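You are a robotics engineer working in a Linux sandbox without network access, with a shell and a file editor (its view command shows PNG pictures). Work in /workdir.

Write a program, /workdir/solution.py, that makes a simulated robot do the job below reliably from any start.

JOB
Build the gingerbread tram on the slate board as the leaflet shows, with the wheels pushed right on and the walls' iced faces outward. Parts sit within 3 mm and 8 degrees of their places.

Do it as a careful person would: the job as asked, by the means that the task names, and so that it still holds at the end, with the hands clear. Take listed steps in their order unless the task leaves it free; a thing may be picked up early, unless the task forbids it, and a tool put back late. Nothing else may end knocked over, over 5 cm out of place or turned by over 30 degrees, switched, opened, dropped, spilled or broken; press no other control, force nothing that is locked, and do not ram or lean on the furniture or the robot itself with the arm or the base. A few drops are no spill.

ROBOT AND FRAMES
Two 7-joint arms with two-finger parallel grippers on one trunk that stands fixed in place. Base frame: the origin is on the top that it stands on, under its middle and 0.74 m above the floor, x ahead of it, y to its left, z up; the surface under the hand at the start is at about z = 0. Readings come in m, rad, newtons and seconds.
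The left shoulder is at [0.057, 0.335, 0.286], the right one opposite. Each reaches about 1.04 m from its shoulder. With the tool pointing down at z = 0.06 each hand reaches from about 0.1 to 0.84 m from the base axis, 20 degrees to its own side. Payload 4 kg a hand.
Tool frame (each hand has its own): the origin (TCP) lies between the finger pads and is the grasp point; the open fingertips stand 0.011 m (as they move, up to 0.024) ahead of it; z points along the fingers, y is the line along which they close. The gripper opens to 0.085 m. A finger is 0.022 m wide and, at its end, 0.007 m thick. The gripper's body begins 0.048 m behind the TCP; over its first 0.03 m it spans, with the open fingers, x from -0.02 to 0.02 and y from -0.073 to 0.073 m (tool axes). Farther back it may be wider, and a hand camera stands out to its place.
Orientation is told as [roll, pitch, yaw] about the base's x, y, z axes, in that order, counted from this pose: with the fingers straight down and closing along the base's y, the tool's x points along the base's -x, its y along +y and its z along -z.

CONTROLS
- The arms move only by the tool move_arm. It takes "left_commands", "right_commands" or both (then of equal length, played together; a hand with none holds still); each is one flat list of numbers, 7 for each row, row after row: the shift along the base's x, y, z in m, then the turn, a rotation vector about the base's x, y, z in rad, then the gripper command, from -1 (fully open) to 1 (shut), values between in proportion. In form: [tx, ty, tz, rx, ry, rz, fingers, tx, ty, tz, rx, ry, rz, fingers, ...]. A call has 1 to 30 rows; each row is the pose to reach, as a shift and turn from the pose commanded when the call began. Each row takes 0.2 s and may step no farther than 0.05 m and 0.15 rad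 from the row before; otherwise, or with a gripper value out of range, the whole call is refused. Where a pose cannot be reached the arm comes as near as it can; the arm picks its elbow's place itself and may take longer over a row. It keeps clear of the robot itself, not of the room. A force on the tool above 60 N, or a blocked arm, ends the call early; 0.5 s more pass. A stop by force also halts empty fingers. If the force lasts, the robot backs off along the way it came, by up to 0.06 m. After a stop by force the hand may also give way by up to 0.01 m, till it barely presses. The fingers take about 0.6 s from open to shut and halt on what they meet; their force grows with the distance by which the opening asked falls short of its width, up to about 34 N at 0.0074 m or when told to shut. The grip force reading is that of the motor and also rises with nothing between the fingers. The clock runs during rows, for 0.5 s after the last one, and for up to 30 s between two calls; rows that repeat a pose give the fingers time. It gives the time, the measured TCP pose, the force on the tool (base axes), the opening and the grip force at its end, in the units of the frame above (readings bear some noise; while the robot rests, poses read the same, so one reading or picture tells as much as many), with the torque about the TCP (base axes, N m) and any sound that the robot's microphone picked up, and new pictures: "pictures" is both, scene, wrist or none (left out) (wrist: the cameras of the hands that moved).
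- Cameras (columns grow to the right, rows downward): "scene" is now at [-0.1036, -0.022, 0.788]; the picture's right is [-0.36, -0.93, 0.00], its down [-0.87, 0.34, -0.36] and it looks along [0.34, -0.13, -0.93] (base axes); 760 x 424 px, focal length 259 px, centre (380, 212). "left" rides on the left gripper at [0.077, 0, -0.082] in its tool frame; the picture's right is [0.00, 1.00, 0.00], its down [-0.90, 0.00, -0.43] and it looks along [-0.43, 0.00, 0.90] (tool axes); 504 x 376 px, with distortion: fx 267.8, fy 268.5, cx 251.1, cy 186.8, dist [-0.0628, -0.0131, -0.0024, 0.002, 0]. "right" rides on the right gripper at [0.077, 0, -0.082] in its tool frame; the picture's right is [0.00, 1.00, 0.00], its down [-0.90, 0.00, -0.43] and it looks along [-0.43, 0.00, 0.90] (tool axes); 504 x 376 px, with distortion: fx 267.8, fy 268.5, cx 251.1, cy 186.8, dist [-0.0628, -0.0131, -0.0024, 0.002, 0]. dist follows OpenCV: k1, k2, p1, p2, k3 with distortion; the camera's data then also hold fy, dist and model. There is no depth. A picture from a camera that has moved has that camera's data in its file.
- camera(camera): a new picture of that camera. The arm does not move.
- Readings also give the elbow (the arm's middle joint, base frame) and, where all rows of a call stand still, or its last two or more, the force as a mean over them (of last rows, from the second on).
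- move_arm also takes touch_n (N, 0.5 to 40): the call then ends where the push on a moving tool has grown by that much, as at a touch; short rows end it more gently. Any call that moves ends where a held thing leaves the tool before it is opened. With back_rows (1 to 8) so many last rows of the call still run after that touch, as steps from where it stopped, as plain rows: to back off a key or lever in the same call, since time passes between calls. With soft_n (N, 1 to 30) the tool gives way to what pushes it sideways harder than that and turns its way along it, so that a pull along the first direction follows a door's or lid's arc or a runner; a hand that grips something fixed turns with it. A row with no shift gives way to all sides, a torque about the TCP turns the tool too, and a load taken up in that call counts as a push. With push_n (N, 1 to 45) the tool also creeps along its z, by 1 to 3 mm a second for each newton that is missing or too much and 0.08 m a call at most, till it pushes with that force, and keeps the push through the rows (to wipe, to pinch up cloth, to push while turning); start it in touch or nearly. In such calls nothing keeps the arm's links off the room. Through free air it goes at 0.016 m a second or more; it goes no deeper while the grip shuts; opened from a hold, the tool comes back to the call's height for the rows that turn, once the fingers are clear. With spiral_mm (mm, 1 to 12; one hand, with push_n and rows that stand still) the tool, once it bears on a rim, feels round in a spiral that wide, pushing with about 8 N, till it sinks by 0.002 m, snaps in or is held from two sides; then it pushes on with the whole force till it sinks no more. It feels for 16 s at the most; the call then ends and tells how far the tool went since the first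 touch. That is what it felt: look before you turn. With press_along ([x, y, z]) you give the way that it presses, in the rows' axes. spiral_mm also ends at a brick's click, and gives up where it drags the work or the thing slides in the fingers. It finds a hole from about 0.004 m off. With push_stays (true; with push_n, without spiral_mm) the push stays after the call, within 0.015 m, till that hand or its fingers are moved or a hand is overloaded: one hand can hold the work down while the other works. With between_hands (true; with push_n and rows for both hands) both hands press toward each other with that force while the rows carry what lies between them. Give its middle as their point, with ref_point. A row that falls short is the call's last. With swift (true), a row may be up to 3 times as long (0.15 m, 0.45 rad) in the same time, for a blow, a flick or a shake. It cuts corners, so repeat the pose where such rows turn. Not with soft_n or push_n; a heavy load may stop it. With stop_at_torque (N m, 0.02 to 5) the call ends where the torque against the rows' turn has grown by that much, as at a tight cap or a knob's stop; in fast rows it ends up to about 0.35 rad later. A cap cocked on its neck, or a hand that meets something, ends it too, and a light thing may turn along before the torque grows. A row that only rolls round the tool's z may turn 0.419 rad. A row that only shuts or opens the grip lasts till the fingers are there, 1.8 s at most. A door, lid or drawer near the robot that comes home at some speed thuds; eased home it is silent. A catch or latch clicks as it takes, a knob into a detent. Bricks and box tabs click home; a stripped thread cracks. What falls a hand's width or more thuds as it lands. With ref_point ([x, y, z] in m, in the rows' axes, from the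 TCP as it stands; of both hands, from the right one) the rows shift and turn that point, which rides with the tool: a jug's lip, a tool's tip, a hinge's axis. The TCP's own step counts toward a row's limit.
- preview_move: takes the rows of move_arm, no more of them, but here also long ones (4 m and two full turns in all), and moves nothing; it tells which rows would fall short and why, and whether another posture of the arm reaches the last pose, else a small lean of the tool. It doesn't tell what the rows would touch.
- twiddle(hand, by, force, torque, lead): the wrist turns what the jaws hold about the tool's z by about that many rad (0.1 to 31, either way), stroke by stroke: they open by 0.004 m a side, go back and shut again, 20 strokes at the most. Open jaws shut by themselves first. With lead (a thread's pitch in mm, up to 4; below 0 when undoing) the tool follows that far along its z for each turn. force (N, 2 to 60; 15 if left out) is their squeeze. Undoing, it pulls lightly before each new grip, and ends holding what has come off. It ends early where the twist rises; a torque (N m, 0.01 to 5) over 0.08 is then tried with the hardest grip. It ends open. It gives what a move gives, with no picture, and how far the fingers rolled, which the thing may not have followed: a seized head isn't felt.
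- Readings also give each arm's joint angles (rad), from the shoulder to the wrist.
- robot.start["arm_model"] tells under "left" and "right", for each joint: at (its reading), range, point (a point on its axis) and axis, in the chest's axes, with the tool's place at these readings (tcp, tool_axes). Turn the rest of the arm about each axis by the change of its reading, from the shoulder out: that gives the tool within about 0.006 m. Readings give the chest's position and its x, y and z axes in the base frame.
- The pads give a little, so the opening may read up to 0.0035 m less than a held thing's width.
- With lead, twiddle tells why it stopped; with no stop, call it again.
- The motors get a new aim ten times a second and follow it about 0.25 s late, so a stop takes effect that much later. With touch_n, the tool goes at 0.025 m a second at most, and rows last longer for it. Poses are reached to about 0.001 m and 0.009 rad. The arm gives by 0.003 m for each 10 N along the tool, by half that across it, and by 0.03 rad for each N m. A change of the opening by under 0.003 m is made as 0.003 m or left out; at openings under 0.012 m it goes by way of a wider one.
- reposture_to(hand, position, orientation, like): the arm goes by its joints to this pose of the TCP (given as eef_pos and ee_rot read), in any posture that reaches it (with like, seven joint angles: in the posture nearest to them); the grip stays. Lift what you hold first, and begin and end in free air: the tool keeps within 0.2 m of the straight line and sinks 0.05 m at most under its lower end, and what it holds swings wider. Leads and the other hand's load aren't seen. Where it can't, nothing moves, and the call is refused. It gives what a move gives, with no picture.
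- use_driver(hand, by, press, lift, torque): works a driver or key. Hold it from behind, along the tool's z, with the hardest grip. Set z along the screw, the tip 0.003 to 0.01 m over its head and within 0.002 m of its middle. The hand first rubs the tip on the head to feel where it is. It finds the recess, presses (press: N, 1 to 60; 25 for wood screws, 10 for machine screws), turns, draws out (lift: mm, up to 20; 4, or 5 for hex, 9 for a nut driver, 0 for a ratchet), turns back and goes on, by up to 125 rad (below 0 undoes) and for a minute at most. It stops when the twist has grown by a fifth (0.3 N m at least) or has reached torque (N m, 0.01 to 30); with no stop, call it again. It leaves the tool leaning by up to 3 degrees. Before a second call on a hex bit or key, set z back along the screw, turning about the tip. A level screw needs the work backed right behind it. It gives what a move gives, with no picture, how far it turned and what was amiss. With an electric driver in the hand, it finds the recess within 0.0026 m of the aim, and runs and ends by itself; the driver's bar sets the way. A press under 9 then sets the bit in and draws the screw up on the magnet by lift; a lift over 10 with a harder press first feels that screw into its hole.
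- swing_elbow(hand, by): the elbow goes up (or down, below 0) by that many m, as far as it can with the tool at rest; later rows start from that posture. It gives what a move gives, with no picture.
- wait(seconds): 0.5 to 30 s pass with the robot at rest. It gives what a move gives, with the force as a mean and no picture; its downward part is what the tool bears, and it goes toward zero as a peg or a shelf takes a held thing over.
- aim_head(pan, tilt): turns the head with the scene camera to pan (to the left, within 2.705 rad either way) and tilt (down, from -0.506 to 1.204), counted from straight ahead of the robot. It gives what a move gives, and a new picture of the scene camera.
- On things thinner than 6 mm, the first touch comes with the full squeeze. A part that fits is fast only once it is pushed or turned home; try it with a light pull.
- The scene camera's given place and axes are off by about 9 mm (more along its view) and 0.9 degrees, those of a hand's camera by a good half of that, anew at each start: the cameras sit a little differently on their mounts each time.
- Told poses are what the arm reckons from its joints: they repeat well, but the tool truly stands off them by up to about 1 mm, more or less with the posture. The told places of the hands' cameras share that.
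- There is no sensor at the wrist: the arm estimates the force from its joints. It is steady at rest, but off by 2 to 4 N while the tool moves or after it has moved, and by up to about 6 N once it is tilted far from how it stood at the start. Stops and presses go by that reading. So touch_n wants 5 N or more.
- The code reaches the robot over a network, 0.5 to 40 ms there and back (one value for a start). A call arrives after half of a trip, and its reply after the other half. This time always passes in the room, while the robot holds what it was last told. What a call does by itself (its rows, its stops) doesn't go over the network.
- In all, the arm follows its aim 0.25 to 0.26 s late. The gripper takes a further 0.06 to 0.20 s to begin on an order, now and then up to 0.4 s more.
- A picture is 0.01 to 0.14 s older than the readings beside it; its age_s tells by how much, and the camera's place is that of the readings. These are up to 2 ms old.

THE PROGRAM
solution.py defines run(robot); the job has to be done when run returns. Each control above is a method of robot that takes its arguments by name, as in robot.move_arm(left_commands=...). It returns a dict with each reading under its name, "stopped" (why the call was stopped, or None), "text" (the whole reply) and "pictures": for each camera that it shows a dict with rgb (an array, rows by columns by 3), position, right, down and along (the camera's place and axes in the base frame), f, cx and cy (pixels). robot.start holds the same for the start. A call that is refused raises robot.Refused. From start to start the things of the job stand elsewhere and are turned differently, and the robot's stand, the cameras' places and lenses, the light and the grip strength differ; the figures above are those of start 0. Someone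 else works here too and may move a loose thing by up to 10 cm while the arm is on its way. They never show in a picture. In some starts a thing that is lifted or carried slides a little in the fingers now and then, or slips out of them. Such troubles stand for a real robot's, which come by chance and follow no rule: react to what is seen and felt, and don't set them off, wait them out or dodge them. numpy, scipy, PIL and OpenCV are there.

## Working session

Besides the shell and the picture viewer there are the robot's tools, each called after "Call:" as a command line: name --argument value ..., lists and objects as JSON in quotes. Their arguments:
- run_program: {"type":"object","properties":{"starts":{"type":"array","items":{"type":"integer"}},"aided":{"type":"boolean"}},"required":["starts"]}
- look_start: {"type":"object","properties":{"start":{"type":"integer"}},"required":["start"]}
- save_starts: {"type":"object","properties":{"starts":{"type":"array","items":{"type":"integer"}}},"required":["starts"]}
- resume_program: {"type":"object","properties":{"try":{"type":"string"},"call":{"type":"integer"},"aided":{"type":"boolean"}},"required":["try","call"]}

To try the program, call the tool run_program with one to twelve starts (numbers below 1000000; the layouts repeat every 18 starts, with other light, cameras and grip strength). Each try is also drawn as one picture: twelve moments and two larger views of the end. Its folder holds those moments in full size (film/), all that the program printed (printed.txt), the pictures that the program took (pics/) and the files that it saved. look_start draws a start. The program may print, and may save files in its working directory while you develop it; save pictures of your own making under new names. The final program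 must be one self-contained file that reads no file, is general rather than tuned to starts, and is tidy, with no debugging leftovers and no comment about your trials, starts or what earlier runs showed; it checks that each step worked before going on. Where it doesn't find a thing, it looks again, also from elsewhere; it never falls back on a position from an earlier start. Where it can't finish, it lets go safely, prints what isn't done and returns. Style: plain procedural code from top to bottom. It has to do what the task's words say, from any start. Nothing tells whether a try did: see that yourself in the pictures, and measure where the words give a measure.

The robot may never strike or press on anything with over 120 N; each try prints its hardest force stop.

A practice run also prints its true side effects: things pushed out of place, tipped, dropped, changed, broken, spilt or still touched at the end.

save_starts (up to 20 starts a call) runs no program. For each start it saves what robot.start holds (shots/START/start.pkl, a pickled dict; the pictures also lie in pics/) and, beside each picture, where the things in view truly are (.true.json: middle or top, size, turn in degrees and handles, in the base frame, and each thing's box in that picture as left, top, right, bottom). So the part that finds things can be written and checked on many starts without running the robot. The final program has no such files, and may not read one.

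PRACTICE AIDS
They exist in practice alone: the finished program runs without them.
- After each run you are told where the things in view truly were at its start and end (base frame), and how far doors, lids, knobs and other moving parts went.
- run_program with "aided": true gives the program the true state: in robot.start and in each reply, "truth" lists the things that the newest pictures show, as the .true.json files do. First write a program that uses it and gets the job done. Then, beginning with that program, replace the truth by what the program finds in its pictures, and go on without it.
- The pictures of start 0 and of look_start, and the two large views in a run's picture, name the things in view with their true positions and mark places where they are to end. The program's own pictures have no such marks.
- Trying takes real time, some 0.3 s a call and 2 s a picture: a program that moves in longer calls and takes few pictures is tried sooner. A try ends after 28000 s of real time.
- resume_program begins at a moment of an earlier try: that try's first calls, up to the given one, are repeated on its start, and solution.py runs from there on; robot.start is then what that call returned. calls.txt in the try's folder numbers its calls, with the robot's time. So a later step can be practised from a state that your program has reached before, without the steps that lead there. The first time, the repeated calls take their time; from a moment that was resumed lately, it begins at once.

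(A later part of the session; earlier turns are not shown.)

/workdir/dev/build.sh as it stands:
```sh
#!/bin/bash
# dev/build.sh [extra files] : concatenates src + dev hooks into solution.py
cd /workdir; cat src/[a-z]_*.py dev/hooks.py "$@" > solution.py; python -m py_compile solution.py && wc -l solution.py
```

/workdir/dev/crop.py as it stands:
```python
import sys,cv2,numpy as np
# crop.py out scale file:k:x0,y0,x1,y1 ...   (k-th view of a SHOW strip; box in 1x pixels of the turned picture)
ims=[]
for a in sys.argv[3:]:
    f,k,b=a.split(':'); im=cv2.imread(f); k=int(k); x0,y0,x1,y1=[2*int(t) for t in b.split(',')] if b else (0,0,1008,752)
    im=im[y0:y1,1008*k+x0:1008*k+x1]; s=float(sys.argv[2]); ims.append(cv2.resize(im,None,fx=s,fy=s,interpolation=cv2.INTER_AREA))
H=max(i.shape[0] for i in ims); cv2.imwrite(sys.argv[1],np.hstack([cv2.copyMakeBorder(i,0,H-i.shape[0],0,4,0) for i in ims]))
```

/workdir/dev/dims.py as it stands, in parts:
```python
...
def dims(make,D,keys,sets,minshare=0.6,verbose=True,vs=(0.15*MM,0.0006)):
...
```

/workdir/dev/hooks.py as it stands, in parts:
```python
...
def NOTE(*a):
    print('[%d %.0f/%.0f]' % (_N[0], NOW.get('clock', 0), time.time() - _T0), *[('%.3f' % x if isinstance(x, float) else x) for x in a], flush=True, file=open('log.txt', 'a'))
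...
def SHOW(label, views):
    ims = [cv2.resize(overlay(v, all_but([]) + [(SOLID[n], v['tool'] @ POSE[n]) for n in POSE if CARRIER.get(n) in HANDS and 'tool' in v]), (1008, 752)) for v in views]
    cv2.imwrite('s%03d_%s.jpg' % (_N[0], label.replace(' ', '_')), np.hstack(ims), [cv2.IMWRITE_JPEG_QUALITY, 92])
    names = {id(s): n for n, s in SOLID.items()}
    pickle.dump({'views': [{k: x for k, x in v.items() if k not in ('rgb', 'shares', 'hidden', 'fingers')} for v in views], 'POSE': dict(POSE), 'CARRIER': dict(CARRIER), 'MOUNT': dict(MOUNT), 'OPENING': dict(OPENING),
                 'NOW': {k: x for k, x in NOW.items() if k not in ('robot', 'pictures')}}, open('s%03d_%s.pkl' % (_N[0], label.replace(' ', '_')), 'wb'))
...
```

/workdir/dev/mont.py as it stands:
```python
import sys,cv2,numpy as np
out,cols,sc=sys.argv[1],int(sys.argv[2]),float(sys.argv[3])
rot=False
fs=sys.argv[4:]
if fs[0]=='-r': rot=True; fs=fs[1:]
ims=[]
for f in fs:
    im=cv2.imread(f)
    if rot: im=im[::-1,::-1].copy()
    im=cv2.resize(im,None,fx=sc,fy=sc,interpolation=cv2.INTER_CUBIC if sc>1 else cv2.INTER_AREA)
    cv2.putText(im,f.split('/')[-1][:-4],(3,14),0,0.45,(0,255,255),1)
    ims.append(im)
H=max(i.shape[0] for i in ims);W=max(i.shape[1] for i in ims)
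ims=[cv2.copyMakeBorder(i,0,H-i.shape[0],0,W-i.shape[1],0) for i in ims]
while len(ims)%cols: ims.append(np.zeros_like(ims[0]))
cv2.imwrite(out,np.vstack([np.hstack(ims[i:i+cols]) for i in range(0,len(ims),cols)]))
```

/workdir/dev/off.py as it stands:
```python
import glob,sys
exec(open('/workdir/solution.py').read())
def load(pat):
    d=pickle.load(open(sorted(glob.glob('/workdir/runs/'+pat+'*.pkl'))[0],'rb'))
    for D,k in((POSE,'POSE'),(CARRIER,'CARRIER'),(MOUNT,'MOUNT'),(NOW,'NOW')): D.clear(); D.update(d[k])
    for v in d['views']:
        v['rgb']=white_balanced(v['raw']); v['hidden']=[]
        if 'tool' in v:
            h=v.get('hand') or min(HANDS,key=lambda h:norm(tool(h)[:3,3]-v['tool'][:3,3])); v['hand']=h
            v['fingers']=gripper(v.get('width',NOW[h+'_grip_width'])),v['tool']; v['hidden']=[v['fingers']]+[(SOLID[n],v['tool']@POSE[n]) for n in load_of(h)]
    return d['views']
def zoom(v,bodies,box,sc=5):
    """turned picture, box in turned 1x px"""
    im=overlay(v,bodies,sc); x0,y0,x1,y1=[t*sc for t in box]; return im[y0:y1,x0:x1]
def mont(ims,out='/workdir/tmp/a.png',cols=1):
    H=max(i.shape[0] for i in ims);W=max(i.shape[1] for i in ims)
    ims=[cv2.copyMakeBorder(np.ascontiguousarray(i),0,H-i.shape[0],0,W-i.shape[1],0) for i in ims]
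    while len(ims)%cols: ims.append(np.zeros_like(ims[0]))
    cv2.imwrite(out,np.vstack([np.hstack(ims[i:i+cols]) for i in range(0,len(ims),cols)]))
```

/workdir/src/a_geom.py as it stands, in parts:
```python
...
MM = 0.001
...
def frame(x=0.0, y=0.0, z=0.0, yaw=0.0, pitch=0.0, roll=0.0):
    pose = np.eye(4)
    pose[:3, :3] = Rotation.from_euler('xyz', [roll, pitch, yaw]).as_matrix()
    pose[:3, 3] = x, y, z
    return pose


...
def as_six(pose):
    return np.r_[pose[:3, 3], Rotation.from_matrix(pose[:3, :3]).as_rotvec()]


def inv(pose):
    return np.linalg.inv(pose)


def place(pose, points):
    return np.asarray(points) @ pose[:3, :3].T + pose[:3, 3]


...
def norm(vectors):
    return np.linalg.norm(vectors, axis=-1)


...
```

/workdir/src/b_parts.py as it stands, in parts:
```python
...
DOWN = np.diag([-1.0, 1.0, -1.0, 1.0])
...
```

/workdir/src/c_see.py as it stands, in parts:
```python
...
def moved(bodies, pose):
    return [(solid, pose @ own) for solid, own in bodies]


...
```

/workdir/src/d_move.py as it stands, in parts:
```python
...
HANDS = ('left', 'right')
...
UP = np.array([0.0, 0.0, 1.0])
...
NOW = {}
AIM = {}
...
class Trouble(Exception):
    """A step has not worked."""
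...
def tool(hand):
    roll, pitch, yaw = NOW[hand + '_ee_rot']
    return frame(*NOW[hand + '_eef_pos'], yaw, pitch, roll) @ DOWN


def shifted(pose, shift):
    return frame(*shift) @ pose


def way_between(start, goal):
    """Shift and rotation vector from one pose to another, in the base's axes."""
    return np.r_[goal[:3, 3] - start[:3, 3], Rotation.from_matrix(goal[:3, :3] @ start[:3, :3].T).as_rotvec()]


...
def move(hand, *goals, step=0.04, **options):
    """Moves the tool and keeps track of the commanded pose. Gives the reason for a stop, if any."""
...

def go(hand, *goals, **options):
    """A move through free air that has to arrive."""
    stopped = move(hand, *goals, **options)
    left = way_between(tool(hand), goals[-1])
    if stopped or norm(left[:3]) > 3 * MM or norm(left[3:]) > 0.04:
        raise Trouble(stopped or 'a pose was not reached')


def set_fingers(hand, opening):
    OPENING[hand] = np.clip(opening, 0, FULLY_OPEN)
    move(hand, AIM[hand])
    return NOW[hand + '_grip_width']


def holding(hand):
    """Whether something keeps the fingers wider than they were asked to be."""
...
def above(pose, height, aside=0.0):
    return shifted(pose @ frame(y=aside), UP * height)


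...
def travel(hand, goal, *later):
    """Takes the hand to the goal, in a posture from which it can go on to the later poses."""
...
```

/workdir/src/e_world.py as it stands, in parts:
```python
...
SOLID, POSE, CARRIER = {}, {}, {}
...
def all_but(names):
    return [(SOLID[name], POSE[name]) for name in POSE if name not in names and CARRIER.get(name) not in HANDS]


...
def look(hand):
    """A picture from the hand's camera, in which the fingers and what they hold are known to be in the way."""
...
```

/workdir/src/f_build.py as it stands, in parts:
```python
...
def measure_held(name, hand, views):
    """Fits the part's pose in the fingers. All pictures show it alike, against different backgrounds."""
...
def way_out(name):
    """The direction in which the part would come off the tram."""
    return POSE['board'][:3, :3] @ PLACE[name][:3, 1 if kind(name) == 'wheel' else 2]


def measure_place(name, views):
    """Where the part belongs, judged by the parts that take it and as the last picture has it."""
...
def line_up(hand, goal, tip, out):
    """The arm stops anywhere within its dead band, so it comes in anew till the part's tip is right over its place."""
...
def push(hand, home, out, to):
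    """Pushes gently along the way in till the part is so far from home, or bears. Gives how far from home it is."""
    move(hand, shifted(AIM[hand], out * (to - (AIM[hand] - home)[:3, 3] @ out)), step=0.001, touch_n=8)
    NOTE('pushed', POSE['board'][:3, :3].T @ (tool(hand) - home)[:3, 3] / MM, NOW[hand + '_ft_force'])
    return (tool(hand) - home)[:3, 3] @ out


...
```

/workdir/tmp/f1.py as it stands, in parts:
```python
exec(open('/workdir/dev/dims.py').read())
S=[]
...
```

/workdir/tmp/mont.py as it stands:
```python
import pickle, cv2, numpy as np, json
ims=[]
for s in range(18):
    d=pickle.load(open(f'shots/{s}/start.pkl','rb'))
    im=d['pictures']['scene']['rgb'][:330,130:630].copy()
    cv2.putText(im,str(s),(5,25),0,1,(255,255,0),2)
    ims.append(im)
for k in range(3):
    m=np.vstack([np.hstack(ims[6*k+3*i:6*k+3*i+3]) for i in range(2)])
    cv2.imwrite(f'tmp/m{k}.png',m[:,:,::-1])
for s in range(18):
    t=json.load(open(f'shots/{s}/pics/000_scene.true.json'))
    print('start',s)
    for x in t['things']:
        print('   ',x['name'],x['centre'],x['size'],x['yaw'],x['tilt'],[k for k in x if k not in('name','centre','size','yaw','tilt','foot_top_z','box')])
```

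View /workdir/runs/021_start15/film.png

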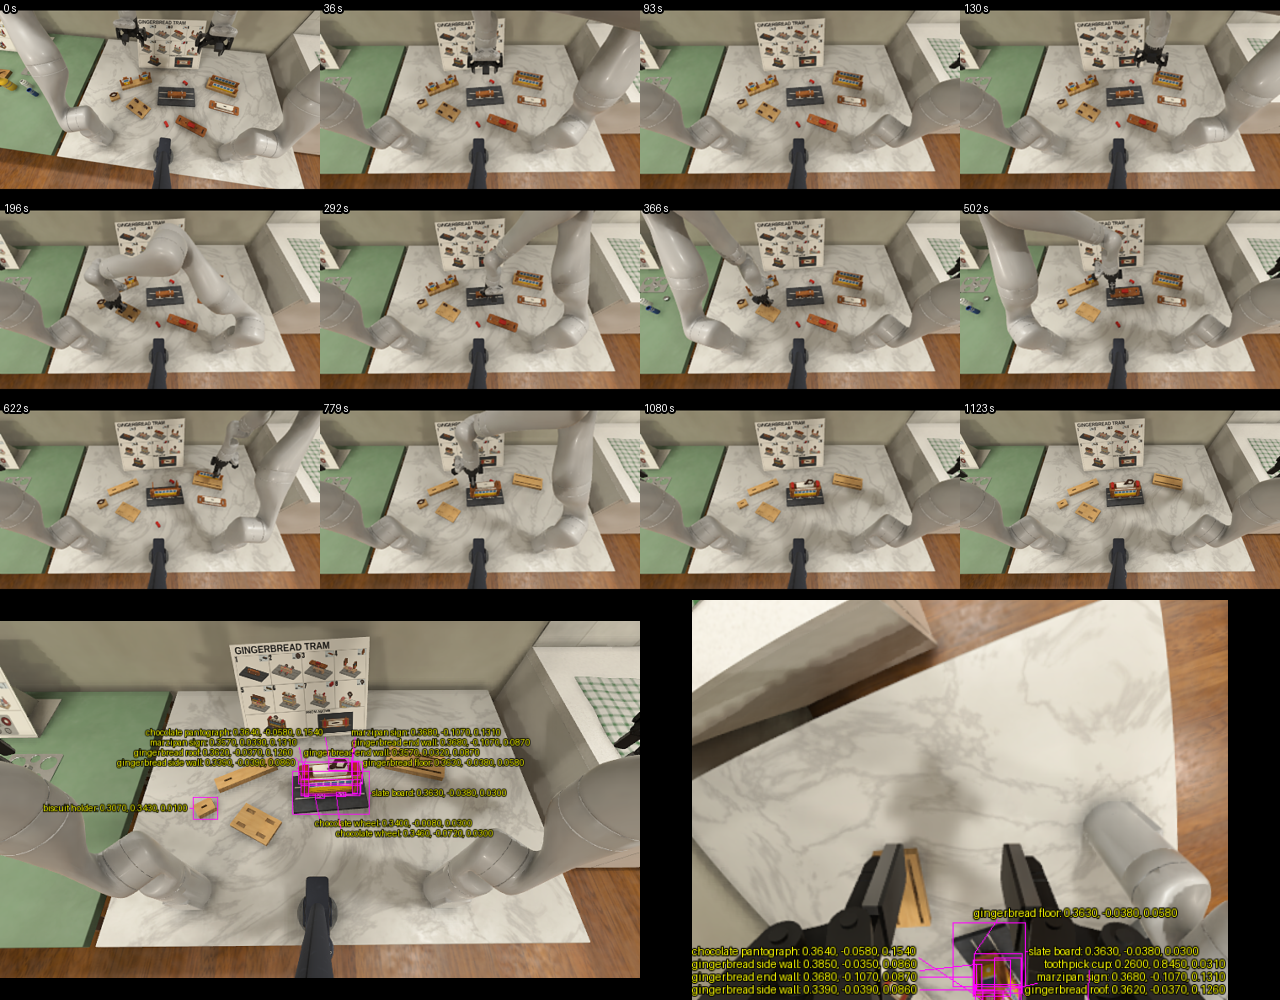

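```bash
cd /workdir; sed -n '330,350p' runs/021_start15/calls.txt | cut -c1-260; ls runs/021_start15/s3[3-9]*.jpg runs/021_start15/s4*.jpg | xargs -n1 basename | tr '\n' ' '; python dev/crop.py tmp/a.png 0.75 runs/021_start15/s356_sign_1_place.jpg:{0,1,2}:100,0,404,300; python dev/crop.py tmp/b.png 0.75 runs/021_start15/s482_pantograph_place.jpg:{0,1,2}:100,0,404,300;  python dev/mont.py tmp/a.png 1 1 tmp/a.png tmp/b.png
```

```text
330 692.9 s move_arm
331 694.0 s move_arm
332 699.2 s move_arm
333 700.7 s move_arm
334 702.2 s move_arm
335 703.5 s move_arm
336 703.5 s camera
337 706.9 s move_arm
338 708.6 s reposture_to
339 708.7 s preview_move
340 710.4 s move_arm
341 710.4 s camera
342 712.0 s move_arm
343 712.0 s camera
344 713.1 s move_arm
345 714.6 s move_arm
346 716.0 s move_arm
347 718.1 s move_arm
348 720.1 s move_arm
349 729.9 s reposture_to
350 729.9 s preview_move
s336_roof_check.jpg s343_sign_1_pick.jpg s356_sign_1_place.jpg s364_sign_1_trouble.jpg s378_sign_1_pick.jpg s391_sign_1_place.jpg s398_sign_1_check.jpg s405_sign_2_pick.jpg s418_sign_2_place.jpg s425_sign_2_trouble.jpg s439_sign_2_pick.jpg s452_sign_2_place.jpg s461_sign_2_check.jpg s469_pantograph_pick.jpg s482_pantograph_place.jpg s491_pantograph_trouble.jpg s497_pantograph_unseen.jpg s498_pantograph_trouble.jpg 
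```

View /workdir/tmp/a.png

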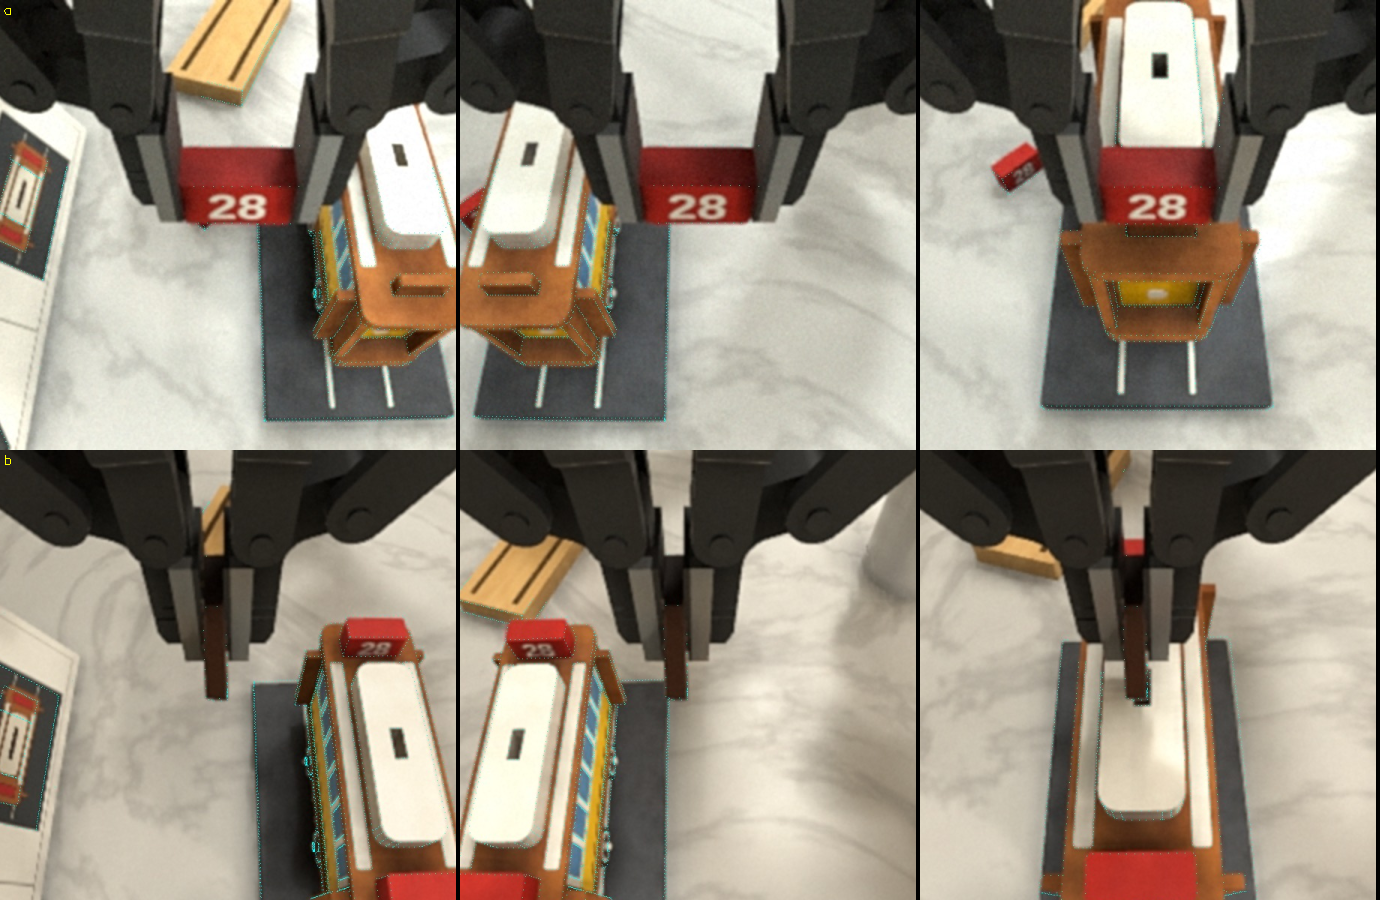

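```bash
cd /workdir; cat > dev/x2.py <<'E'

def run(robot):
    NOW.update(robot.start, robot=robot); AIM.update({hand: tool(hand) for hand in HANDS})
    for hand,x,y,yaw in (('right',0.36,0.03,1.6),('left',0.33,-0.03,0.2)):
        G=frame(x,y,0.16,yaw)@DOWN
        travel(hand,G)
        for k in range(6):
            line_up(hand,G,np.array([0,0,0.025]),UP)
            o=[]
            def r(): w=way_between(AIM[hand],tool(hand))/MM; o.append('%5.2f %5.2f %5.2f|%4.1f %4.1f'%tuple(w[:5]))
            r()
            kw=[dict(step=0.001,touch_n=8),dict(step=0.0003),dict(step=0.004)][k%3]
            for dz in (2.5,2.5,8):
                move(hand,above(AIM[hand],-dz*MM),**kw); r()
            NOTE('R',k%3,'  '.join(o))
            go(hand,G)
    print(NOW['text'])
E
dev/build.sh dev/x2.py; python dev/crop.py tmp/a.png 0.5 runs/021_start15/s{356,391}_sign_1_place.jpg:2:100,0,404,200 runs/021_start15/s{418,452}_sign_2_place.jpg:2:100,0,404,200
```

```text
1253 solution.py
```

Call:
run_program --starts '[15]'

```text
start 15: the program ran to its end; ended at 170 s after 88 calls; force stops 0; side effects: none; picture: runs/022_start15/film.png
truly, at the start (base frame, m): slate board middle [0.362, -0.038, 0.03], turned -85.0 degrees; chocolate wheel middle [0.25, 0.225, 0.02], turned -120.0 degrees; chocolate wheel middle [0.293, 0.2, 0.02], turned -120.0 degrees; chocolate wheel middle [0.215, 0.164, 0.02], turned -120.0 degrees; chocolate wheel middle [0.259, 0.14, 0.02], turned -120.0 degrees; gingerbread floor middle [0.184, -0.136, 0.012], turned -112.0 degrees; gingerbread end wall middle [0.401, 0.283, 0.053], turned -64.0 degrees; gingerbread end wall middle [0.455, 0.176, 0.053], turned -64.0 degrees; gingerbread side wall middle [0.444, -0.32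, 0.036], turned -105.0 degrees; gingerbread side wall middle [0.495, -0.333, 0.036], turned -105.0 degrees; gingerbread roof middle [0.325, -0.331, 0.01], turned -100.0 degrees; marzipan sign middle [0.174, 0.004, 0.009], turned 34.0 degrees; marzipan sign middle [0.471, -0.089, 0.009], turned 51.0 degrees; chocolate pantograph middle [0.307, 0.343, 0.033], turned -58.0 degrees; biscuit holder middle [0.428, 0.229, 0.011], turned -64.0 degrees; leaflet middle [0.681, 0.042, 0.133], turned -85.0 degrees
truly, at the end (base frame, m): slate board middle [0.362, -0.038, 0.03], turned -85.0 degrees; chocolate wheel middle [0.25, 0.225, 0.02], turned -120.0 degrees; chocolate wheel middle [0.293, 0.2, 0.02], turned -120.0 degrees; chocolate wheel middle [0.215, 0.164, 0.02], turned -120.0 degrees; chocolate wheel middle [0.259, 0.14, 0.02], turned -120.0 degrees; gingerbread floor middle [0.184, -0.136, 0.012], turned -112.0 degrees; gingerbread end wall middle [0.401, 0.283, 0.053], turned -64.0 degrees; gingerbread end wall middle [0.455, 0.176, 0.053], turned -64.0 degrees; gingerbread side wall middle [0.444, -0.32, 0.036], turned -105.0 degrees; gingerbread side wall middle [0.495, -0.333, 0.036], turned -105.0 degrees; gingerbread roof middle [0.325, -0.331, 0.01], turned -100.0 degrees; marzipan sign middle [0.174, 0.004, 0.009], turned 34.0 degrees; marzipan sign middle [0.471, -0.089, 0.009], turned 51.0 degrees; chocolate pantograph middle [0.307, 0.343, 0.033], turned -58.0 degrees; biscuit holder middle [0.254, 0.182, 0.006], turned -120.0 degrees; biscuit holder middle [0.428, 0.229, 0.011], turned -64.0 degrees
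clock: 169.5
left_eef_pos: [0.3303, -0.03, 0.1602]
left_ee_rot: [0.0, 0.002, 0.201]
left_ft_force: [-1.0, 0.2, 0.0]
left_moment: [-0.07, -0.15, -0.08]
left_grip_width: 0.0851
left_finger_force: 0.0
left_joint angles: [0.841, 0.494, -0.12, 1.717, 0.07, 0.934, 1.955]
left_elbow: [0.1971, 0.185, 0.657]
right_eef_pos: [0.2502, -0.5998, 0.3601]
right_ee_rot: [0.002, 0.0, 1.204]
right_ft_force: [1.3, -1.3, -0.4]
right_moment: [0.42, -0.1, -0.03]
right_grip_width: 0.0851
right_finger_force: 0.0
right_joint angles: [-0.813, 0.04, 0.155, 1.648, -0.005, 1.456, -0.969]
right_elbow: [0.068, -0.347, 0.706]
left joints allow a turn about the tool's z of: [2.094, -6.109]
chest position: [0.0001, 0.0002, 0.2858]
chest axes: [[1.0, 0.0, 0.0], [0.0, 1.0, 0.0], [0.0, 0.0, 1.0]]
head pan, tilt: [0.141, 1.084]
```

```bash
cd /workdir; grep " R " runs/022_start15/log.txt | cut -d']' -f2
```

```text
 R 0  0.00  0.00 -0.10|-4.1  1.9   0.00  0.00  0.10|-4.1  1.9  -0.10  0.00  0.30|-4.1  1.9  -0.30  0.20 -0.30|-4.1  1.9
 R 1 -0.05 -0.00  0.10|-4.1  1.9  -0.25 -0.10  0.70|-4.1  1.9   0.05 -0.30 -0.40|-4.1  1.9   0.15 -0.00 -0.10|-4.1  1.9
 R 2 -0.15 -0.00  0.00|-4.1  1.9  -0.25 -0.10 -0.20|-4.1  1.9   0.05 -0.10  0.10|-4.1  1.9  -0.25 -0.10  0.20|-4.1  1.9
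 R 0  0.00 -0.10 -0.40|-4.1  1.9   0.30 -0.10 -0.30|-4.1  1.9   0.20  0.10  0.10|-4.1  1.9  -0.10  0.40  0.20|-4.1  1.9
 R 1  0.05  0.10  0.10|-4.1  1.9   0.05  0.20  0.70|-4.1  1.9  -0.05 -0.30 -0.30|-4.1  1.9  -0.05 -0.30  0.00|-4.1  1.9
 R 2  0.10  0.00  0.00|-4.1  1.9   0.10 -0.40 -0.20|-4.1  1.9   0.00 -0.20  0.10|-4.1  1.9  -0.50  0.30  0.20|-4.1  1.9
 R 0 -0.05  0.09  0.30|-0.4  2.0  -0.25  0.09 -0.40|-0.4  2.0  -0.35 -0.01  0.20|-0.4  2.0  -0.05 -0.21 -0.40|-0.4  2.0
 R 1 -0.45 -0.01  0.00|-0.4  2.0  -0.45 -0.11  0.60|-0.4  2.0  -0.35  0.19 -0.40|-0.4  2.0   0.15  0.29  0.00|-0.4  2.0
 R 2 -0.15  0.09 -0.20|-0.4  2.0  -0.15 -0.01  0.20|-0.4  2.0   0.15 -0.01  0.10|-0.4  2.0  -0.15  0.29  0.30|-0.4  2.0
 R 0  0.10  0.20 -0.20|-0.4  2.0   0.30  0.00  0.20|-0.4  2.0   0.40  0.00  0.20|-0.4  2.0   0.50 -0.20  0.10|-0.4  2.0
 R 1 -0.25  0.09  0.10|-0.4  2.0  -0.25  0.09  0.60|-0.4  2.0  -0.25  0.29 -0.50|-0.4  2.0  -0.45 -0.71  0.00|-0.4  2.0
 R 2  0.15  0.09  0.30|-0.4  2.0   0.25  0.29 -0.20|-0.4  2.0  -0.05  0.19  0.00|-0.4  2.0   0.35 -0.21  0.20|-0.4  2.0
```

View /workdir/tmp/a.png

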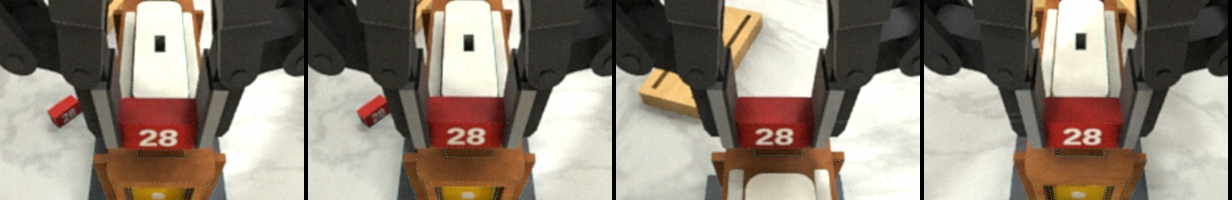

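```bash
cd /workdir; cat > tmp/f2.py <<'E'
exec(open('/workdir/dev/dims.py').read())
R=sys.argv[2:]
def sets(kd,kinds=('pick','place')):
    out=[]
    for r in R:
      for f in sorted(glob.glob(f'/workdir/runs/{r}*/s*_{kd.replace(" ","_")}*.pkl')):
        b=f.split('/')[-1][5:-4]; name,what=b.rsplit('_',1); name=name.replace('_',' ')
        if what not in kinds: continue
        V=load(f[len('/workdir/runs/'):-4])
        if what=='place':
            t=V[-1]['tool']; tc=V[-1]['camera']
            W=[dict(v,camera=tc,hidden=moved([v['fingers']]+all_but([name]),tc@inv(v['camera']))) for v in V]
            out.append(dict(f=f[-34:-4],V=W,pose=t@POSE[name],others=[],held=True))
        else: out.append(dict(f=f[-34:-4],V=V,pose=POSE[name],others=all_but([name]),held=False))
    return out
T={'sign':(mk_sign,D_sign,'L W H b'),'pantograph':(mk_panto,D_panto,'a W m c H t dw dh'),'end wall':(mk_end,D_end,'W H so sz si tw tz t iw m ih ww w0 w1 y0'),
'side wall':(mk_side,D_side,'si sz so L H t iw m ih ww w0 w1 p y0'),'roof':(mk_roof,D_roof,'L W t b cl cw ch cb pl pw sl sw sy ow ol ox'),'floor':(mk_floor,D_floor,'L W t b sl sw sh sb hd hx ow ol ox'),'wheel':(mk_wheel,D_wheel,'d t b ro ri')}
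for kd in sys.argv[1].split(','):
    mk,D,keys=T[kd]; print(kd); dims(mk,D,keys.split(),sets(kd),0.5,True)
E
python tmp/f2.py sign,pantograph,"end wall",roof,floor,wheel,"side wall" 021 | sed 's/  */ /g'
```

```text
sign
8 sets; median 0.142 L=33.64(0.16) W=15.30(0.28) H=19.28(0.37) b=1.77(0.50)
 s/021_start15/s343_sign_1_pick False [-0.27 -0.41 0.58 14.88 18.48 11.32] z 0.93
 /021_start15/s356_sign_1_place True [ 0.02 0.28 -0. -2.6 -18.94 16.53] z 136.59
 s/021_start15/s378_sign_1_pick False [-0.05 0.33 0.27 -3.95 6.93 -5.85] z 1.25
 /021_start15/s391_sign_1_place True [ 0.01 0.31 0.03 -5.07 -12.77 5.95] z 136.29
 s/021_start15/s405_sign_2_pick False [ 0.25 -0.52 0.58 4.9 -21.93 -17.16] z 1.05
 /021_start15/s418_sign_2_place True [-0.01 -0.4 0.18 8.88 16.25 13.42] z 136.01
 s/021_start15/s439_sign_2_pick False [ 0.09 -0.29 0.13 -0.49 -10.35 -6.37] z 1.05
 /021_start15/s452_sign_2_place True [ -0.02 0.44 0.39 -23.56 26.42 -26.95] z 136.30
pantograph
2 sets; median 0.196 a=10.86(0.75) W=24.46(0.22) m=18.76(0.80) c=8.82(0.65) H=38.29(0.89) t=2.83(0.04) dw=15.22(0.54) dh=13.19(0.42)
 1_start15/s469_pantograph_pick False [ 0.22 0.11 0.08 6.59 -21.34 -12.28] z 20.17
 _start15/s482_pantograph_place True [ 0.47 -0.15 0.68 10.97 12.49 18.17] z 154.01
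end wall
4 sets; median 0.171 W=36.73(0.09) H=59.97(0.20) so=26.80(0.07) sz=29.26(0.16) si=19.42(0.05) tw=11.84(0.04) tz=76.39(0.23) t=3.13(0.02) iw=35.28(0.09) m=29.77(0.13) ih=57.65(0.19) ww=28.04(0.08) w0=33.68(0.14) w1=54.05(0.19) y0=2.27(0.09)
 1_start15/s205_end_wall_1_pick False [ 0.05 -0.15 0.16 -6.08 -0.4 -0.1 ] z 22.01
 _start15/s218_end_wall_1_place True [-0.02 -0.3 -0.19 -3.81 0.56 -1.8 ] z 74.41
 1_start15/s234_end_wall_2_pick False [ 0.01 -0.24 -0.05 -5.61 -1.59 -0.14] z 22.04
 _start15/s247_end_wall_2_place True [-0.03 -0.39 -0.29 -4.78 1.04 -1.3 ] z 74.86
roof
2 sets; median 0.154 L=176.99(0.49) W=56.31(0.18) t=7.38(0.45) b=0.27(0.19) cl=96.48(0.34) cw=30.24(0.12) ch=20.56(0.11) cb=-0.69(0.24) pl=16.40(0.14) pw=6.25(0.06) sl=116.94(0.35) sw=7.21(0.03) sy=21.61(0.06) ow=6.95(0.06) ol=25.26(0.12) ox=70.54(0.20)
 uns/021_start15/s316_roof_pick False [ 0.27 0.07 -0.35 -2.42 3.15 1.47] z -0.51
 ns/021_start15/s329_roof_place True [ 0.6 0.02 -0.58 -2.57 -0.04 0.53] z 134.15
floor
2 sets; median 0.117 L=176.07(0.45) W=54.11(0.15) t=9.88(0.12) b=0.13(0.13) sl=39.83(0.16) sw=23.98(0.28) sh=24.05(0.18) sb=3.21(0.38) hd=6.35(0.10) hx=32.05(0.11) ow=6.20(0.05) ol=24.24(0.14) ox=70.10(0.18)
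 ns/021_start15/s175_floor_pick False [-0.02 -0.01 -0. -0.37 -0.99 0.46] z 0.40
 s/021_start15/s188_floor_place True [-0.08 -0.01 -0.06 -1.97 -1.89 -1.59] z 62.88
wheel
8 sets; median 0.186 d=27.56(0.11) t=5.41(0.04) b=1.30(0.15) ro=21.04(0.08) ri=16.11(0.07)
 /021_start15/s056_wheel_1_pick False [-0. -0.13 0.38 -0.58 -7.88 3.24] z 20.18
 021_start15/s069_wheel_1_place True [-0.01 -0.06 -0.02 3.7 -1.74 -1.42] z 31.97
 /021_start15/s087_wheel_2_pick False [ 0.03 0.05 0.35 13.48 -11.31 0.69] z 20.20
 021_start15/s100_wheel_2_place True [ 0.02 -0.11 -0.07 3.67 3.66 2.94] z 31.06
 /021_start15/s116_wheel_3_pick False [-0.02 -0.35 0.75 -1.25 -4.04 3.25] z 20.71
 021_start15/s129_wheel_3_place True [ 0.02 0.4 0.5 -2.88 -0.24 3.33] z 31.95
 /021_start15/s147_wheel_4_pick False [-0.01 -0.12 0.44 9.94 11.23 0.24] z 20.49
 021_start15/s160_wheel_4_place True [ -0.07 0.45 0.58 -7.11 7.78 -12.17] z 32.82
side wall
4 sets; median 0.220 si=66.50(1.50) sz=30.53(1.43) so=74.35(0.50) L=84.34(0.33) H=59.50(0.64) t=3.04(0.02) iw=129.31(0.62) m=28.85(0.74) ih=57.99(0.64) ww=15.81(0.26) w0=33.58(1.50) w1=52.88(0.64) p=20.60(0.13) y0=2.30(1.50)
 _start15/s261_side_wall_1_pick False [ 0.45 -0.55 -0.41 -7.07 -4.12 0.65] z 5.86
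 start15/s274_side_wall_1_place True [ 0.31 0.65 -2.39 1.6 13.96 8.68] z 121.06
 _start15/s289_side_wall_2_pick False [ 0.36 -0.55 -0.04 -7.91 -2.78 0.5 ] z 5.58
 start15/s302_side_wall_2_place True [ 1.23 -0.22 -9.74 3.93 30.29 -0.99] z 108.49
```

```bash
cd /workdir; python - <<'E'
p='src/d_move.py'; s=open(p).read()
a=s.index("def go("); b=s.index("def set_fingers")
s=s[:a]+'''def go(hand, *goals, **options):
    """A move through free air that has to arrive."""
    for _ in range(2):
        stopped = move(hand, *goals, **options)
        left = way_between(tool(hand), goals[-1])
        if stopped:
            raise Trouble(stopped)
        if norm(left[:3]) < 2 * MM and norm(left[3:]) < 0.025:
            return
        NOTE('short', left / MM)
        AIM[hand], goals = tool(hand), goals[-1:]
    raise Trouble('a pose was not reached')


'''+s[b:]
open(p,'w').write(s)
E
cat > dev/x3.py <<'E'

_note = NOTE
def lower_in(name, hand, home, depth):
    global NOTE
    out, catch = way_out(name), min(depth, 30 * MM)
    tip = place(POSE[name], [0, 0, SOLID[name]['low'][2]])
    centre = np.zeros(2)
    NOTE = lambda *a: None
    for axis in (0, 1):
        res = []
        for d in (0, .5, -.5, 1, -1, 1.5, -1.5, 2, -2):
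            o = centre.copy(); o[axis] += d
            h = home @ frame(*o * MM)
            line_up(hand, shifted(h, out * (catch + 2.5 * MM)), tip, out)
            real = (inv(home) @ tool(hand))[axis, 3] / MM
            left = push(hand, h, out, catch - 6 * MM)
            res.append((o[axis], real, (catch - left) / MM, bool(NOW['stopped'])))
            go(hand, shifted(h, out * (catch + 2.5 * MM)), step=0.003)
        res.sort()
        _note('MAP', name, 'xy'[axis], ' '.join('%.1f:%.1f%s' % (r[1], r[2], '*' * r[3]) for r in res))
        best = max(r[2] for r in res)
        centre[axis] = np.mean([r[1] for r in res if r[2] > min(best, 5.3) - 0.8])
    NOTE = _note
    h = home @ frame(*centre * MM)
    line_up(hand, shifted(h, out * (catch + 2.5 * MM)), tip, out)
    left = push(hand, h, out, -2.5 * MM)
    for n in (12, 16):
        if left > 2.5 * MM:
            move(hand, shifted(h, -2.5 * MM * out), step=0.001, touch_n=n); left = (tool(hand) - home)[:3, 3] @ out
            NOTE('MAP harder', n, left / MM, NOW[hand + '_ft_force'])
    v = [look(hand)]
    P = POSE[name]; POSE[name] = measure_held(name, hand, v)
    NOTE('MAP in', name, centre, left / MM, 'seen part-place', as_six(inv(measure_place(name, v) @ inv(POSE[name])) @ tool(hand)) / MM)
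    SHOW(name + ' in', v)
    return left < catch - 2 * MM
E
dev/build.sh dev/x3.py
```

```text
1277 solution.py
```

Call:
run_program --starts '[3]'

```text
start 3: the program ran to its end; ended at 2317 s after 1490 calls; force stops 0; side effects: none; picture: runs/023_start3/film.png
truly, at the start (base frame, m): slate board middle [0.273, -0.032, 0.03], turned -113.0 degrees; chocolate wheel middle [0.235, 0.229, 0.02], turned -96.0 degrees; chocolate wheel middle [0.285, 0.223, 0.02], turned -96.0 degrees; chocolate wheel middle [0.228, 0.159, 0.02], turned -96.0 degrees; chocolate wheel middle [0.278, 0.154, 0.02], turned -96.0 degrees; gingerbread floor middle [0.447, -0.064, 0.012], turned -100.0 degrees; gingerbread end wall middle [0.414, 0.345, 0.053], turned -110.0 degrees; gingerbread end wall middle [0.372, 0.232, 0.053], turned -110.0 degrees; gingerbread side wall middle [0.379, -0.328, 0.036], turned -94.0 degrees; gingerbread side wall middle [0.431, -0.331, 0.036], turned -94.0 degrees; gingerbread roof middle [0.222, -0.314, 0.01], turned -176.0 degrees; marzipan sign middle [0.133, 0.125, 0.009], turned -136.0 degrees; marzipan sign middle [0.069, -0.121, 0.009], turned -48.0 degrees; chocolate pantograph middle [0.151, 0.237, 0.033], turned -89.0 degrees; biscuit holder middle [0.405, -0.329, 0.01], turned -94.0 degrees; biscuit holder middle [0.393, 0.288, 0.011], turned -110.0 degrees
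truly, at the end (base frame, m): slate board middle [0.273, -0.032, 0.03], turned -113.0 degrees; gingerbread floor middle [0.273, -0.032, 0.058], turned 67.0 degrees; gingerbread end wall middle [0.301, 0.033, 0.087], turned 157.0 degrees; gingerbread end wall middle [0.246, -0.096, 0.087], turned -23.0 degrees; gingerbread side wall middle [0.252, -0.022, 0.086], turned -113.0 degrees; gingerbread side wall middle [0.295, -0.04, 0.086], turned 67.0 degrees; gingerbread roof middle [0.274, -0.031, 0.126], turned -113.0 degrees; marzipan sign middle [0.301, 0.032, 0.131], turned 157.0 degrees; marzipan sign middle [0.219, -0.16, 0.009], turned -27.0 degrees; chocolate pantograph middle [0.151, 0.237, 0.033], turned -89.0 degrees
Trying again: the side wall 2 does not sit in its place
Trying again: the sign 2 does not sit in its place
Trying again: the sign 2 has been moved
Trying again: no way to take hold of the sign 2
Trying again: no way to take hold of the sign 2
Trying again: no way to take hold of the sign 2
Trying again: no way to take hold of the sign 2
Stopping: the sign 2 could not be set in
Not done: sign 2, pantograph
```

```bash
cd /workdir; grep "MAP\|TROUBLE\|calib\|short\|CHECK" runs/023_start3/log.txt | cut -d']' -f2- | sed 's/  */ /g'
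```

```text
 calibrate left [-1.25 -1.96 13.8 -1.36 1.29 4.19 -2.09 4.32 0. -2.85 -0.47 -3.57] 0.136 3208
 calibrate right [ 2.2 4.11 -4.84 -1.5 -2.42 -1.63 -1.84 1.74 0. -1.1 1.79 0.55] 0.162 3221
 CHECK wheel 1 [ 0.44 -0.08 -0.19 2.8 1.15 3.27] 0.769 20 0.750
 CHECK wheel 2 [ 0.21 -0.18 -0.2 5.04 1.02 2.63] 0.852 23 0.714
 CHECK wheel 3 [ 0.05 0.21 -0.07 -3.69 -0.26 -13.28] 0.545 18 0.810
 CHECK wheel 4 [ 0.32 0.05 -0.11 -0.32 0.14 2.95] 0.400 8 0.768
 MAP floor x -2.4:3.5* -2.2:3.2* -1.9:3.4 -0.9:3.5 0.4:3.2* 0.8:3.3* 0.4:3.5 0.7:3.5 1.8:1.4*
 MAP floor y -2.0:3.2 -1.8:3.6 -1.3:3.5 -1.4:3.6 -0.2:3.4 0.4:3.3* -0.2:3.8 1.4:3.9 1.7:2.7*
 MAP harder 12 0.135 [2.1, -0.3, 4.9]
 MAP in floor [-0.65 -0.63] 0.135 seen part-place [ -0.34 -1.81 -2.25 4.52 -0.7 -11.5 ]
 CHECK floor [-0.05 -0.18 1.05 0.37 -5.08 4.42] 0.814 397 0.978
 MAP end wall 1 x -3.3:2.3* -1.6:1.8* -1.0:1.1* -0.4:6.1 0.1:6.3 0.4:5.7 1.1:5.8 1.5:6.2 1.4:6.2
 MAP end wall 1 y -2.8:3.2 -2.3:3.2 -0.2:5.6 0.4:5.8 1.4:6.2 1.4:5.8 1.9:5.8 2.2:2.2* 1.3:5.3
 MAP in end wall 1 [0.7 1.02] -1.920 seen part-place [-0.31 0.66 0.65 3.65 -9.32 -1.99]
 CHECK end wall 1 [ 0.12 -0. -1.39 4.69 2.97 -4.32] 0.945 242 0.926
 MAP end wall 2 x -2.3:6.1 -1.7:5.9 -1.3:6.4 -0.9:6.4 -0.3:5.9 0.1:6.1 1.1:6.4 1.3:3.5 1.6:3.9
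 MAP end wall 2 y -1.9:2.5 -1.6:1.8* -1.0:2.5 -0.9:6.2 -0.2:6.2 0.3:6.1 0.8:6.1 1.4:6.0 2.3:5.9
 MAP in end wall 2 [-0.75 0.64] -1.888 seen part-place [-1.74 -0.09 1.62 1.8 6.28 -5.49]
 CHECK end wall 2 [-0.09 -0.66 -1.33 1.39 0.16 3.01] 0.939 246 0.941
 MAP side wall 1 x -2.3:6.1 -1.8:5.9 -1.5:6.1 -1.1:6.0 -0.6:5.9 0.3:6.1 0.5:6.3 1.3:5.8 1.5:1.2*
 MAP side wall 1 y -2.0:6.1 -1.2:6.2 -0.9:6.0 -0.3:5.9 0.2:6.2 0.5:6.3 1.2:6.0 2.0:6.0 2.4:5.9
 MAP harder 12 7.099 [0.6, 0.8, 0.7]
 MAP harder 16 2.703 [-1.2, -2.8, 14.5]
 MAP in side wall 1 [-0.64 0.22] 2.703 seen part-place [ -1.37 1.52 -1.46 12.02 -8.57 -17.2 ]
 CHECK side wall 1 [ 0.54 1.03 0.7 6.37 21.14 -16.89] 0.953 164 0.957
 MAP side wall 2 x -2.5:5.7 -1.4:5.9 -1.2:6.1 -1.0:5.9 -0.1:4.7 0.3:5.1 0.8:4.9 1.2:4.8 1.8:5.1
 MAP side wall 2 y -3.2:5.9 -2.4:5.4 -1.7:5.9 -0.9:5.8 -0.6:5.5 0.0:5.4 0.1:5.9 0.5:5.8 0.4:5.6
 MAP harder 12 14.585 [-1.3, 0.7, 3.2]
 MAP harder 16 12.101 [-1.0, 2.6, 1.1]
 MAP in side wall 2 [-0.22 -0.86] 12.101 seen part-place [ 2.91 -1.63 -11.37 0.53 13.42 15.08]
 CHECK side wall 2 [ 0. -2.83 20.89 30.23 -46.58 -32.1 ] 0.882 142 0.923
 TROUBLE side wall 2 the side wall 2 does not sit in its place
 MAP side wall 2 x -1.8:0.2* -1.0:-0.6* -0.4:5.7 -0.1:6.0 0.2:6.5 0.7:6.3 1.5:5.8 1.8:6.2 2.8:3.4*
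 MAP side wall 2 y -1.8:6.4 -1.2:6.5 -0.7:6.6 -0.3:7.0 0.1:6.4 0.3:6.4 0.8:6.6 1.7:6.6 1.7:6.5
 MAP in side wall 2 [0.63 0.06] 0.344 seen part-place [-0.22 0.54 -0.84 -1.34 6.47 -4.66]
 CHECK side wall 2 [ 0.16 0.23 0.76 10.64 9.84 -9.84] 0.888 174 0.919
 MAP roof x -1.5:5.7 -0.9:5.7 -0.0:6.0 0.1:5.9 0.3:6.2 0.5:6.2 1.5:6.3 2.2:5.3 2.2:5.9
 MAP roof y -2.0:1.4* -2.1:1.1* -1.2:5.8 0.2:6.4 0.5:6.6 1.2:5.8 2.1:1.0* 0.5:5.7 1.8:1.1*
 MAP in roof [0.49 0.23] -0.967 seen part-place [ -0.72 -0.13 0.69 -11.19 -12.98 0.38]
 CHECK roof [-0.49 -0.62 0.82 -4.49 0.19 -0.26] 0.995 612 0.964
 MAP sign 1 x -1.5:0.2* -1.2:6.7 -0.7:6.8 -0.6:5.6 -0.2:6.2 0.5:6.0 1.0:-0.3* 2.3:-0.4* 2.3:-0.3*
 MAP sign 1 y -1.4:6.1 -1.8:6.5 -0.7:6.8 -1.1:6.5 0.0:6.1 -0.1:6.5 1.1:-0.3* 1.2:0.0* 1.5:0.2*
 MAP in sign 1 [-0.46 -0.86] 0.256 seen part-place [-0.17 -0.98 -1.35 -1.42 13.22 -3.3 ]
 CHECK sign 1 [ 0.46 -0.31 1.45 4.49 4.52 -8.78] 0.718 61 0.826
 MAP sign 2 x -5.2:-0.4* -4.8:-0.5* -4.4:-0.7* -3.7:-1.1* -3.3:-1.6* -2.8:-1.2* -2.1:-1.3* -1.5:-1.4* -1.1:-1.3*
 MAP sign 2 y -1.8:-1.9* -1.3:0.3* -0.8:0.3* -0.6:0.2* 0.1:0.5* 1.0:0.4* 1.4:0.1* 1.6:0.2* 2.0:0.1*
 MAP harder 12 0.401 [0.0, -0.7, 9.6]
 MAP in sign 2 [-4.55 0.42] 0.401 seen part-place [-8.36 0.73 -1.16 2.03 1.54 4.17]
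 CHECK sign 2 [-0.08 -0.11 -1.99 2.06 1.88 -3.82] 0.312 20 0.000
 TROUBLE sign 2 the sign 2 does not sit in its place
 TROUBLE sign 2 the sign 2 has been moved
 TROUBLE sign 2 no way to take hold of the sign 2
 TROUBLE sign 2 no way to take hold of the sign 2
 TROUBLE sign 2 no way to take hold of the sign 2
 TROUBLE sign 2 no way to take hold of the sign 2
```

```bash
cd /workdir; grep -n "sign 2" runs/023_start3/log.txt | grep -v MAP | tail -22 | sed 's/  */ /g' | cut -c1-140; ls runs/023_start3/*sign_2*jpg; python dev/crop.py tmp/a.png 0.75 $(ls runs/023_start3/*sign_2_place.jpg):{0,1,2}:100,0,404,300; python dev/crop.py tmp/b.png 0.75 $(ls runs/023_start3/*sign_2_pick.jpg):{0,1}:100,0,404,300 $(ls runs/023_start3/*sign_2_in.jpg):0:100,0,404,300;  python dev/mont.py tmp/a.png 1 1 tmp/a.png tmp/b.png
```

```text
30:[48 160/100] guess sign 2 0.803 [ 69.5 -121. ]
31:[48 160/100] spot sign 2 [ 0.98 3.84 -2.86 0.8 0.14 -5.86] 0.965 55
245:[1337 2098/1979] grip sign 2 ('right', 0, -15, False, False) 1.194
246:[1342 2110/1986] spot sign 2 [-0.97 -2.82 2.3 -0.6 0.09 6.44] 0.889 80
247:[1344 2112/1987] part sign 2 [-0.05 0.01 0.09 8.97 2.24 0.75] 0.905 182 z 0.369
251:[1355 2127/2007] held sign 2 [-0.42 -0. -0.26 0.1 1.05 -0.44] 0.828 120
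252:[1357 2131/2011] held sign 2 [-0.18 -0. -0.51 0.16 1.91 -0.53] 0.596 118
260:[1474 2282/2229] held sign 2 [-1.43 -0.01 -2.94 0.69 -5.73 -0.76] 0.453 24
263:[1478 2288/2239] CHECK sign 2 [-0.08 -0.11 -1.99 2.06 1.88 -3.82] 0.312 20 0.000
264:[1478 2288/2239] TROUBLE sign 2 the sign 2 does not sit in its place
265:[1481 2292/2244] grip sign 2 ('left', 0, 0, True, False) 0.209
266:[1486 2306/2253] spot sign 2 [ 13.19 -130.37 0.19 -2.92 -7.08 -1597.62] 0.613 19
267:[1486 2306/2253] TROUBLE sign 2 the sign 2 has been moved
268:[1489 2309/2256] TROUBLE sign 2 no way to take hold of the sign 2
269:[1489 2309/2256] TROUBLE sign 2 no way to take hold of the sign 2
270:[1489 2309/2256] TROUBLE sign 2 no way to take hold of the sign 2
271:[1489 2309/2257] TROUBLE sign 2 no way to take hold of the sign 2
runs/023_start3/s1344_sign_2_pick.jpg
runs/023_start3/s1357_sign_2_place.jpg
runs/023_start3/s1474_sign_2_in.jpg
runs/023_start3/s1478_sign_2_check.jpg
runs/023_start3/s1479_sign_2_trouble.jpg
runs/023_start3/s1487_sign_2_trouble.jpg
```

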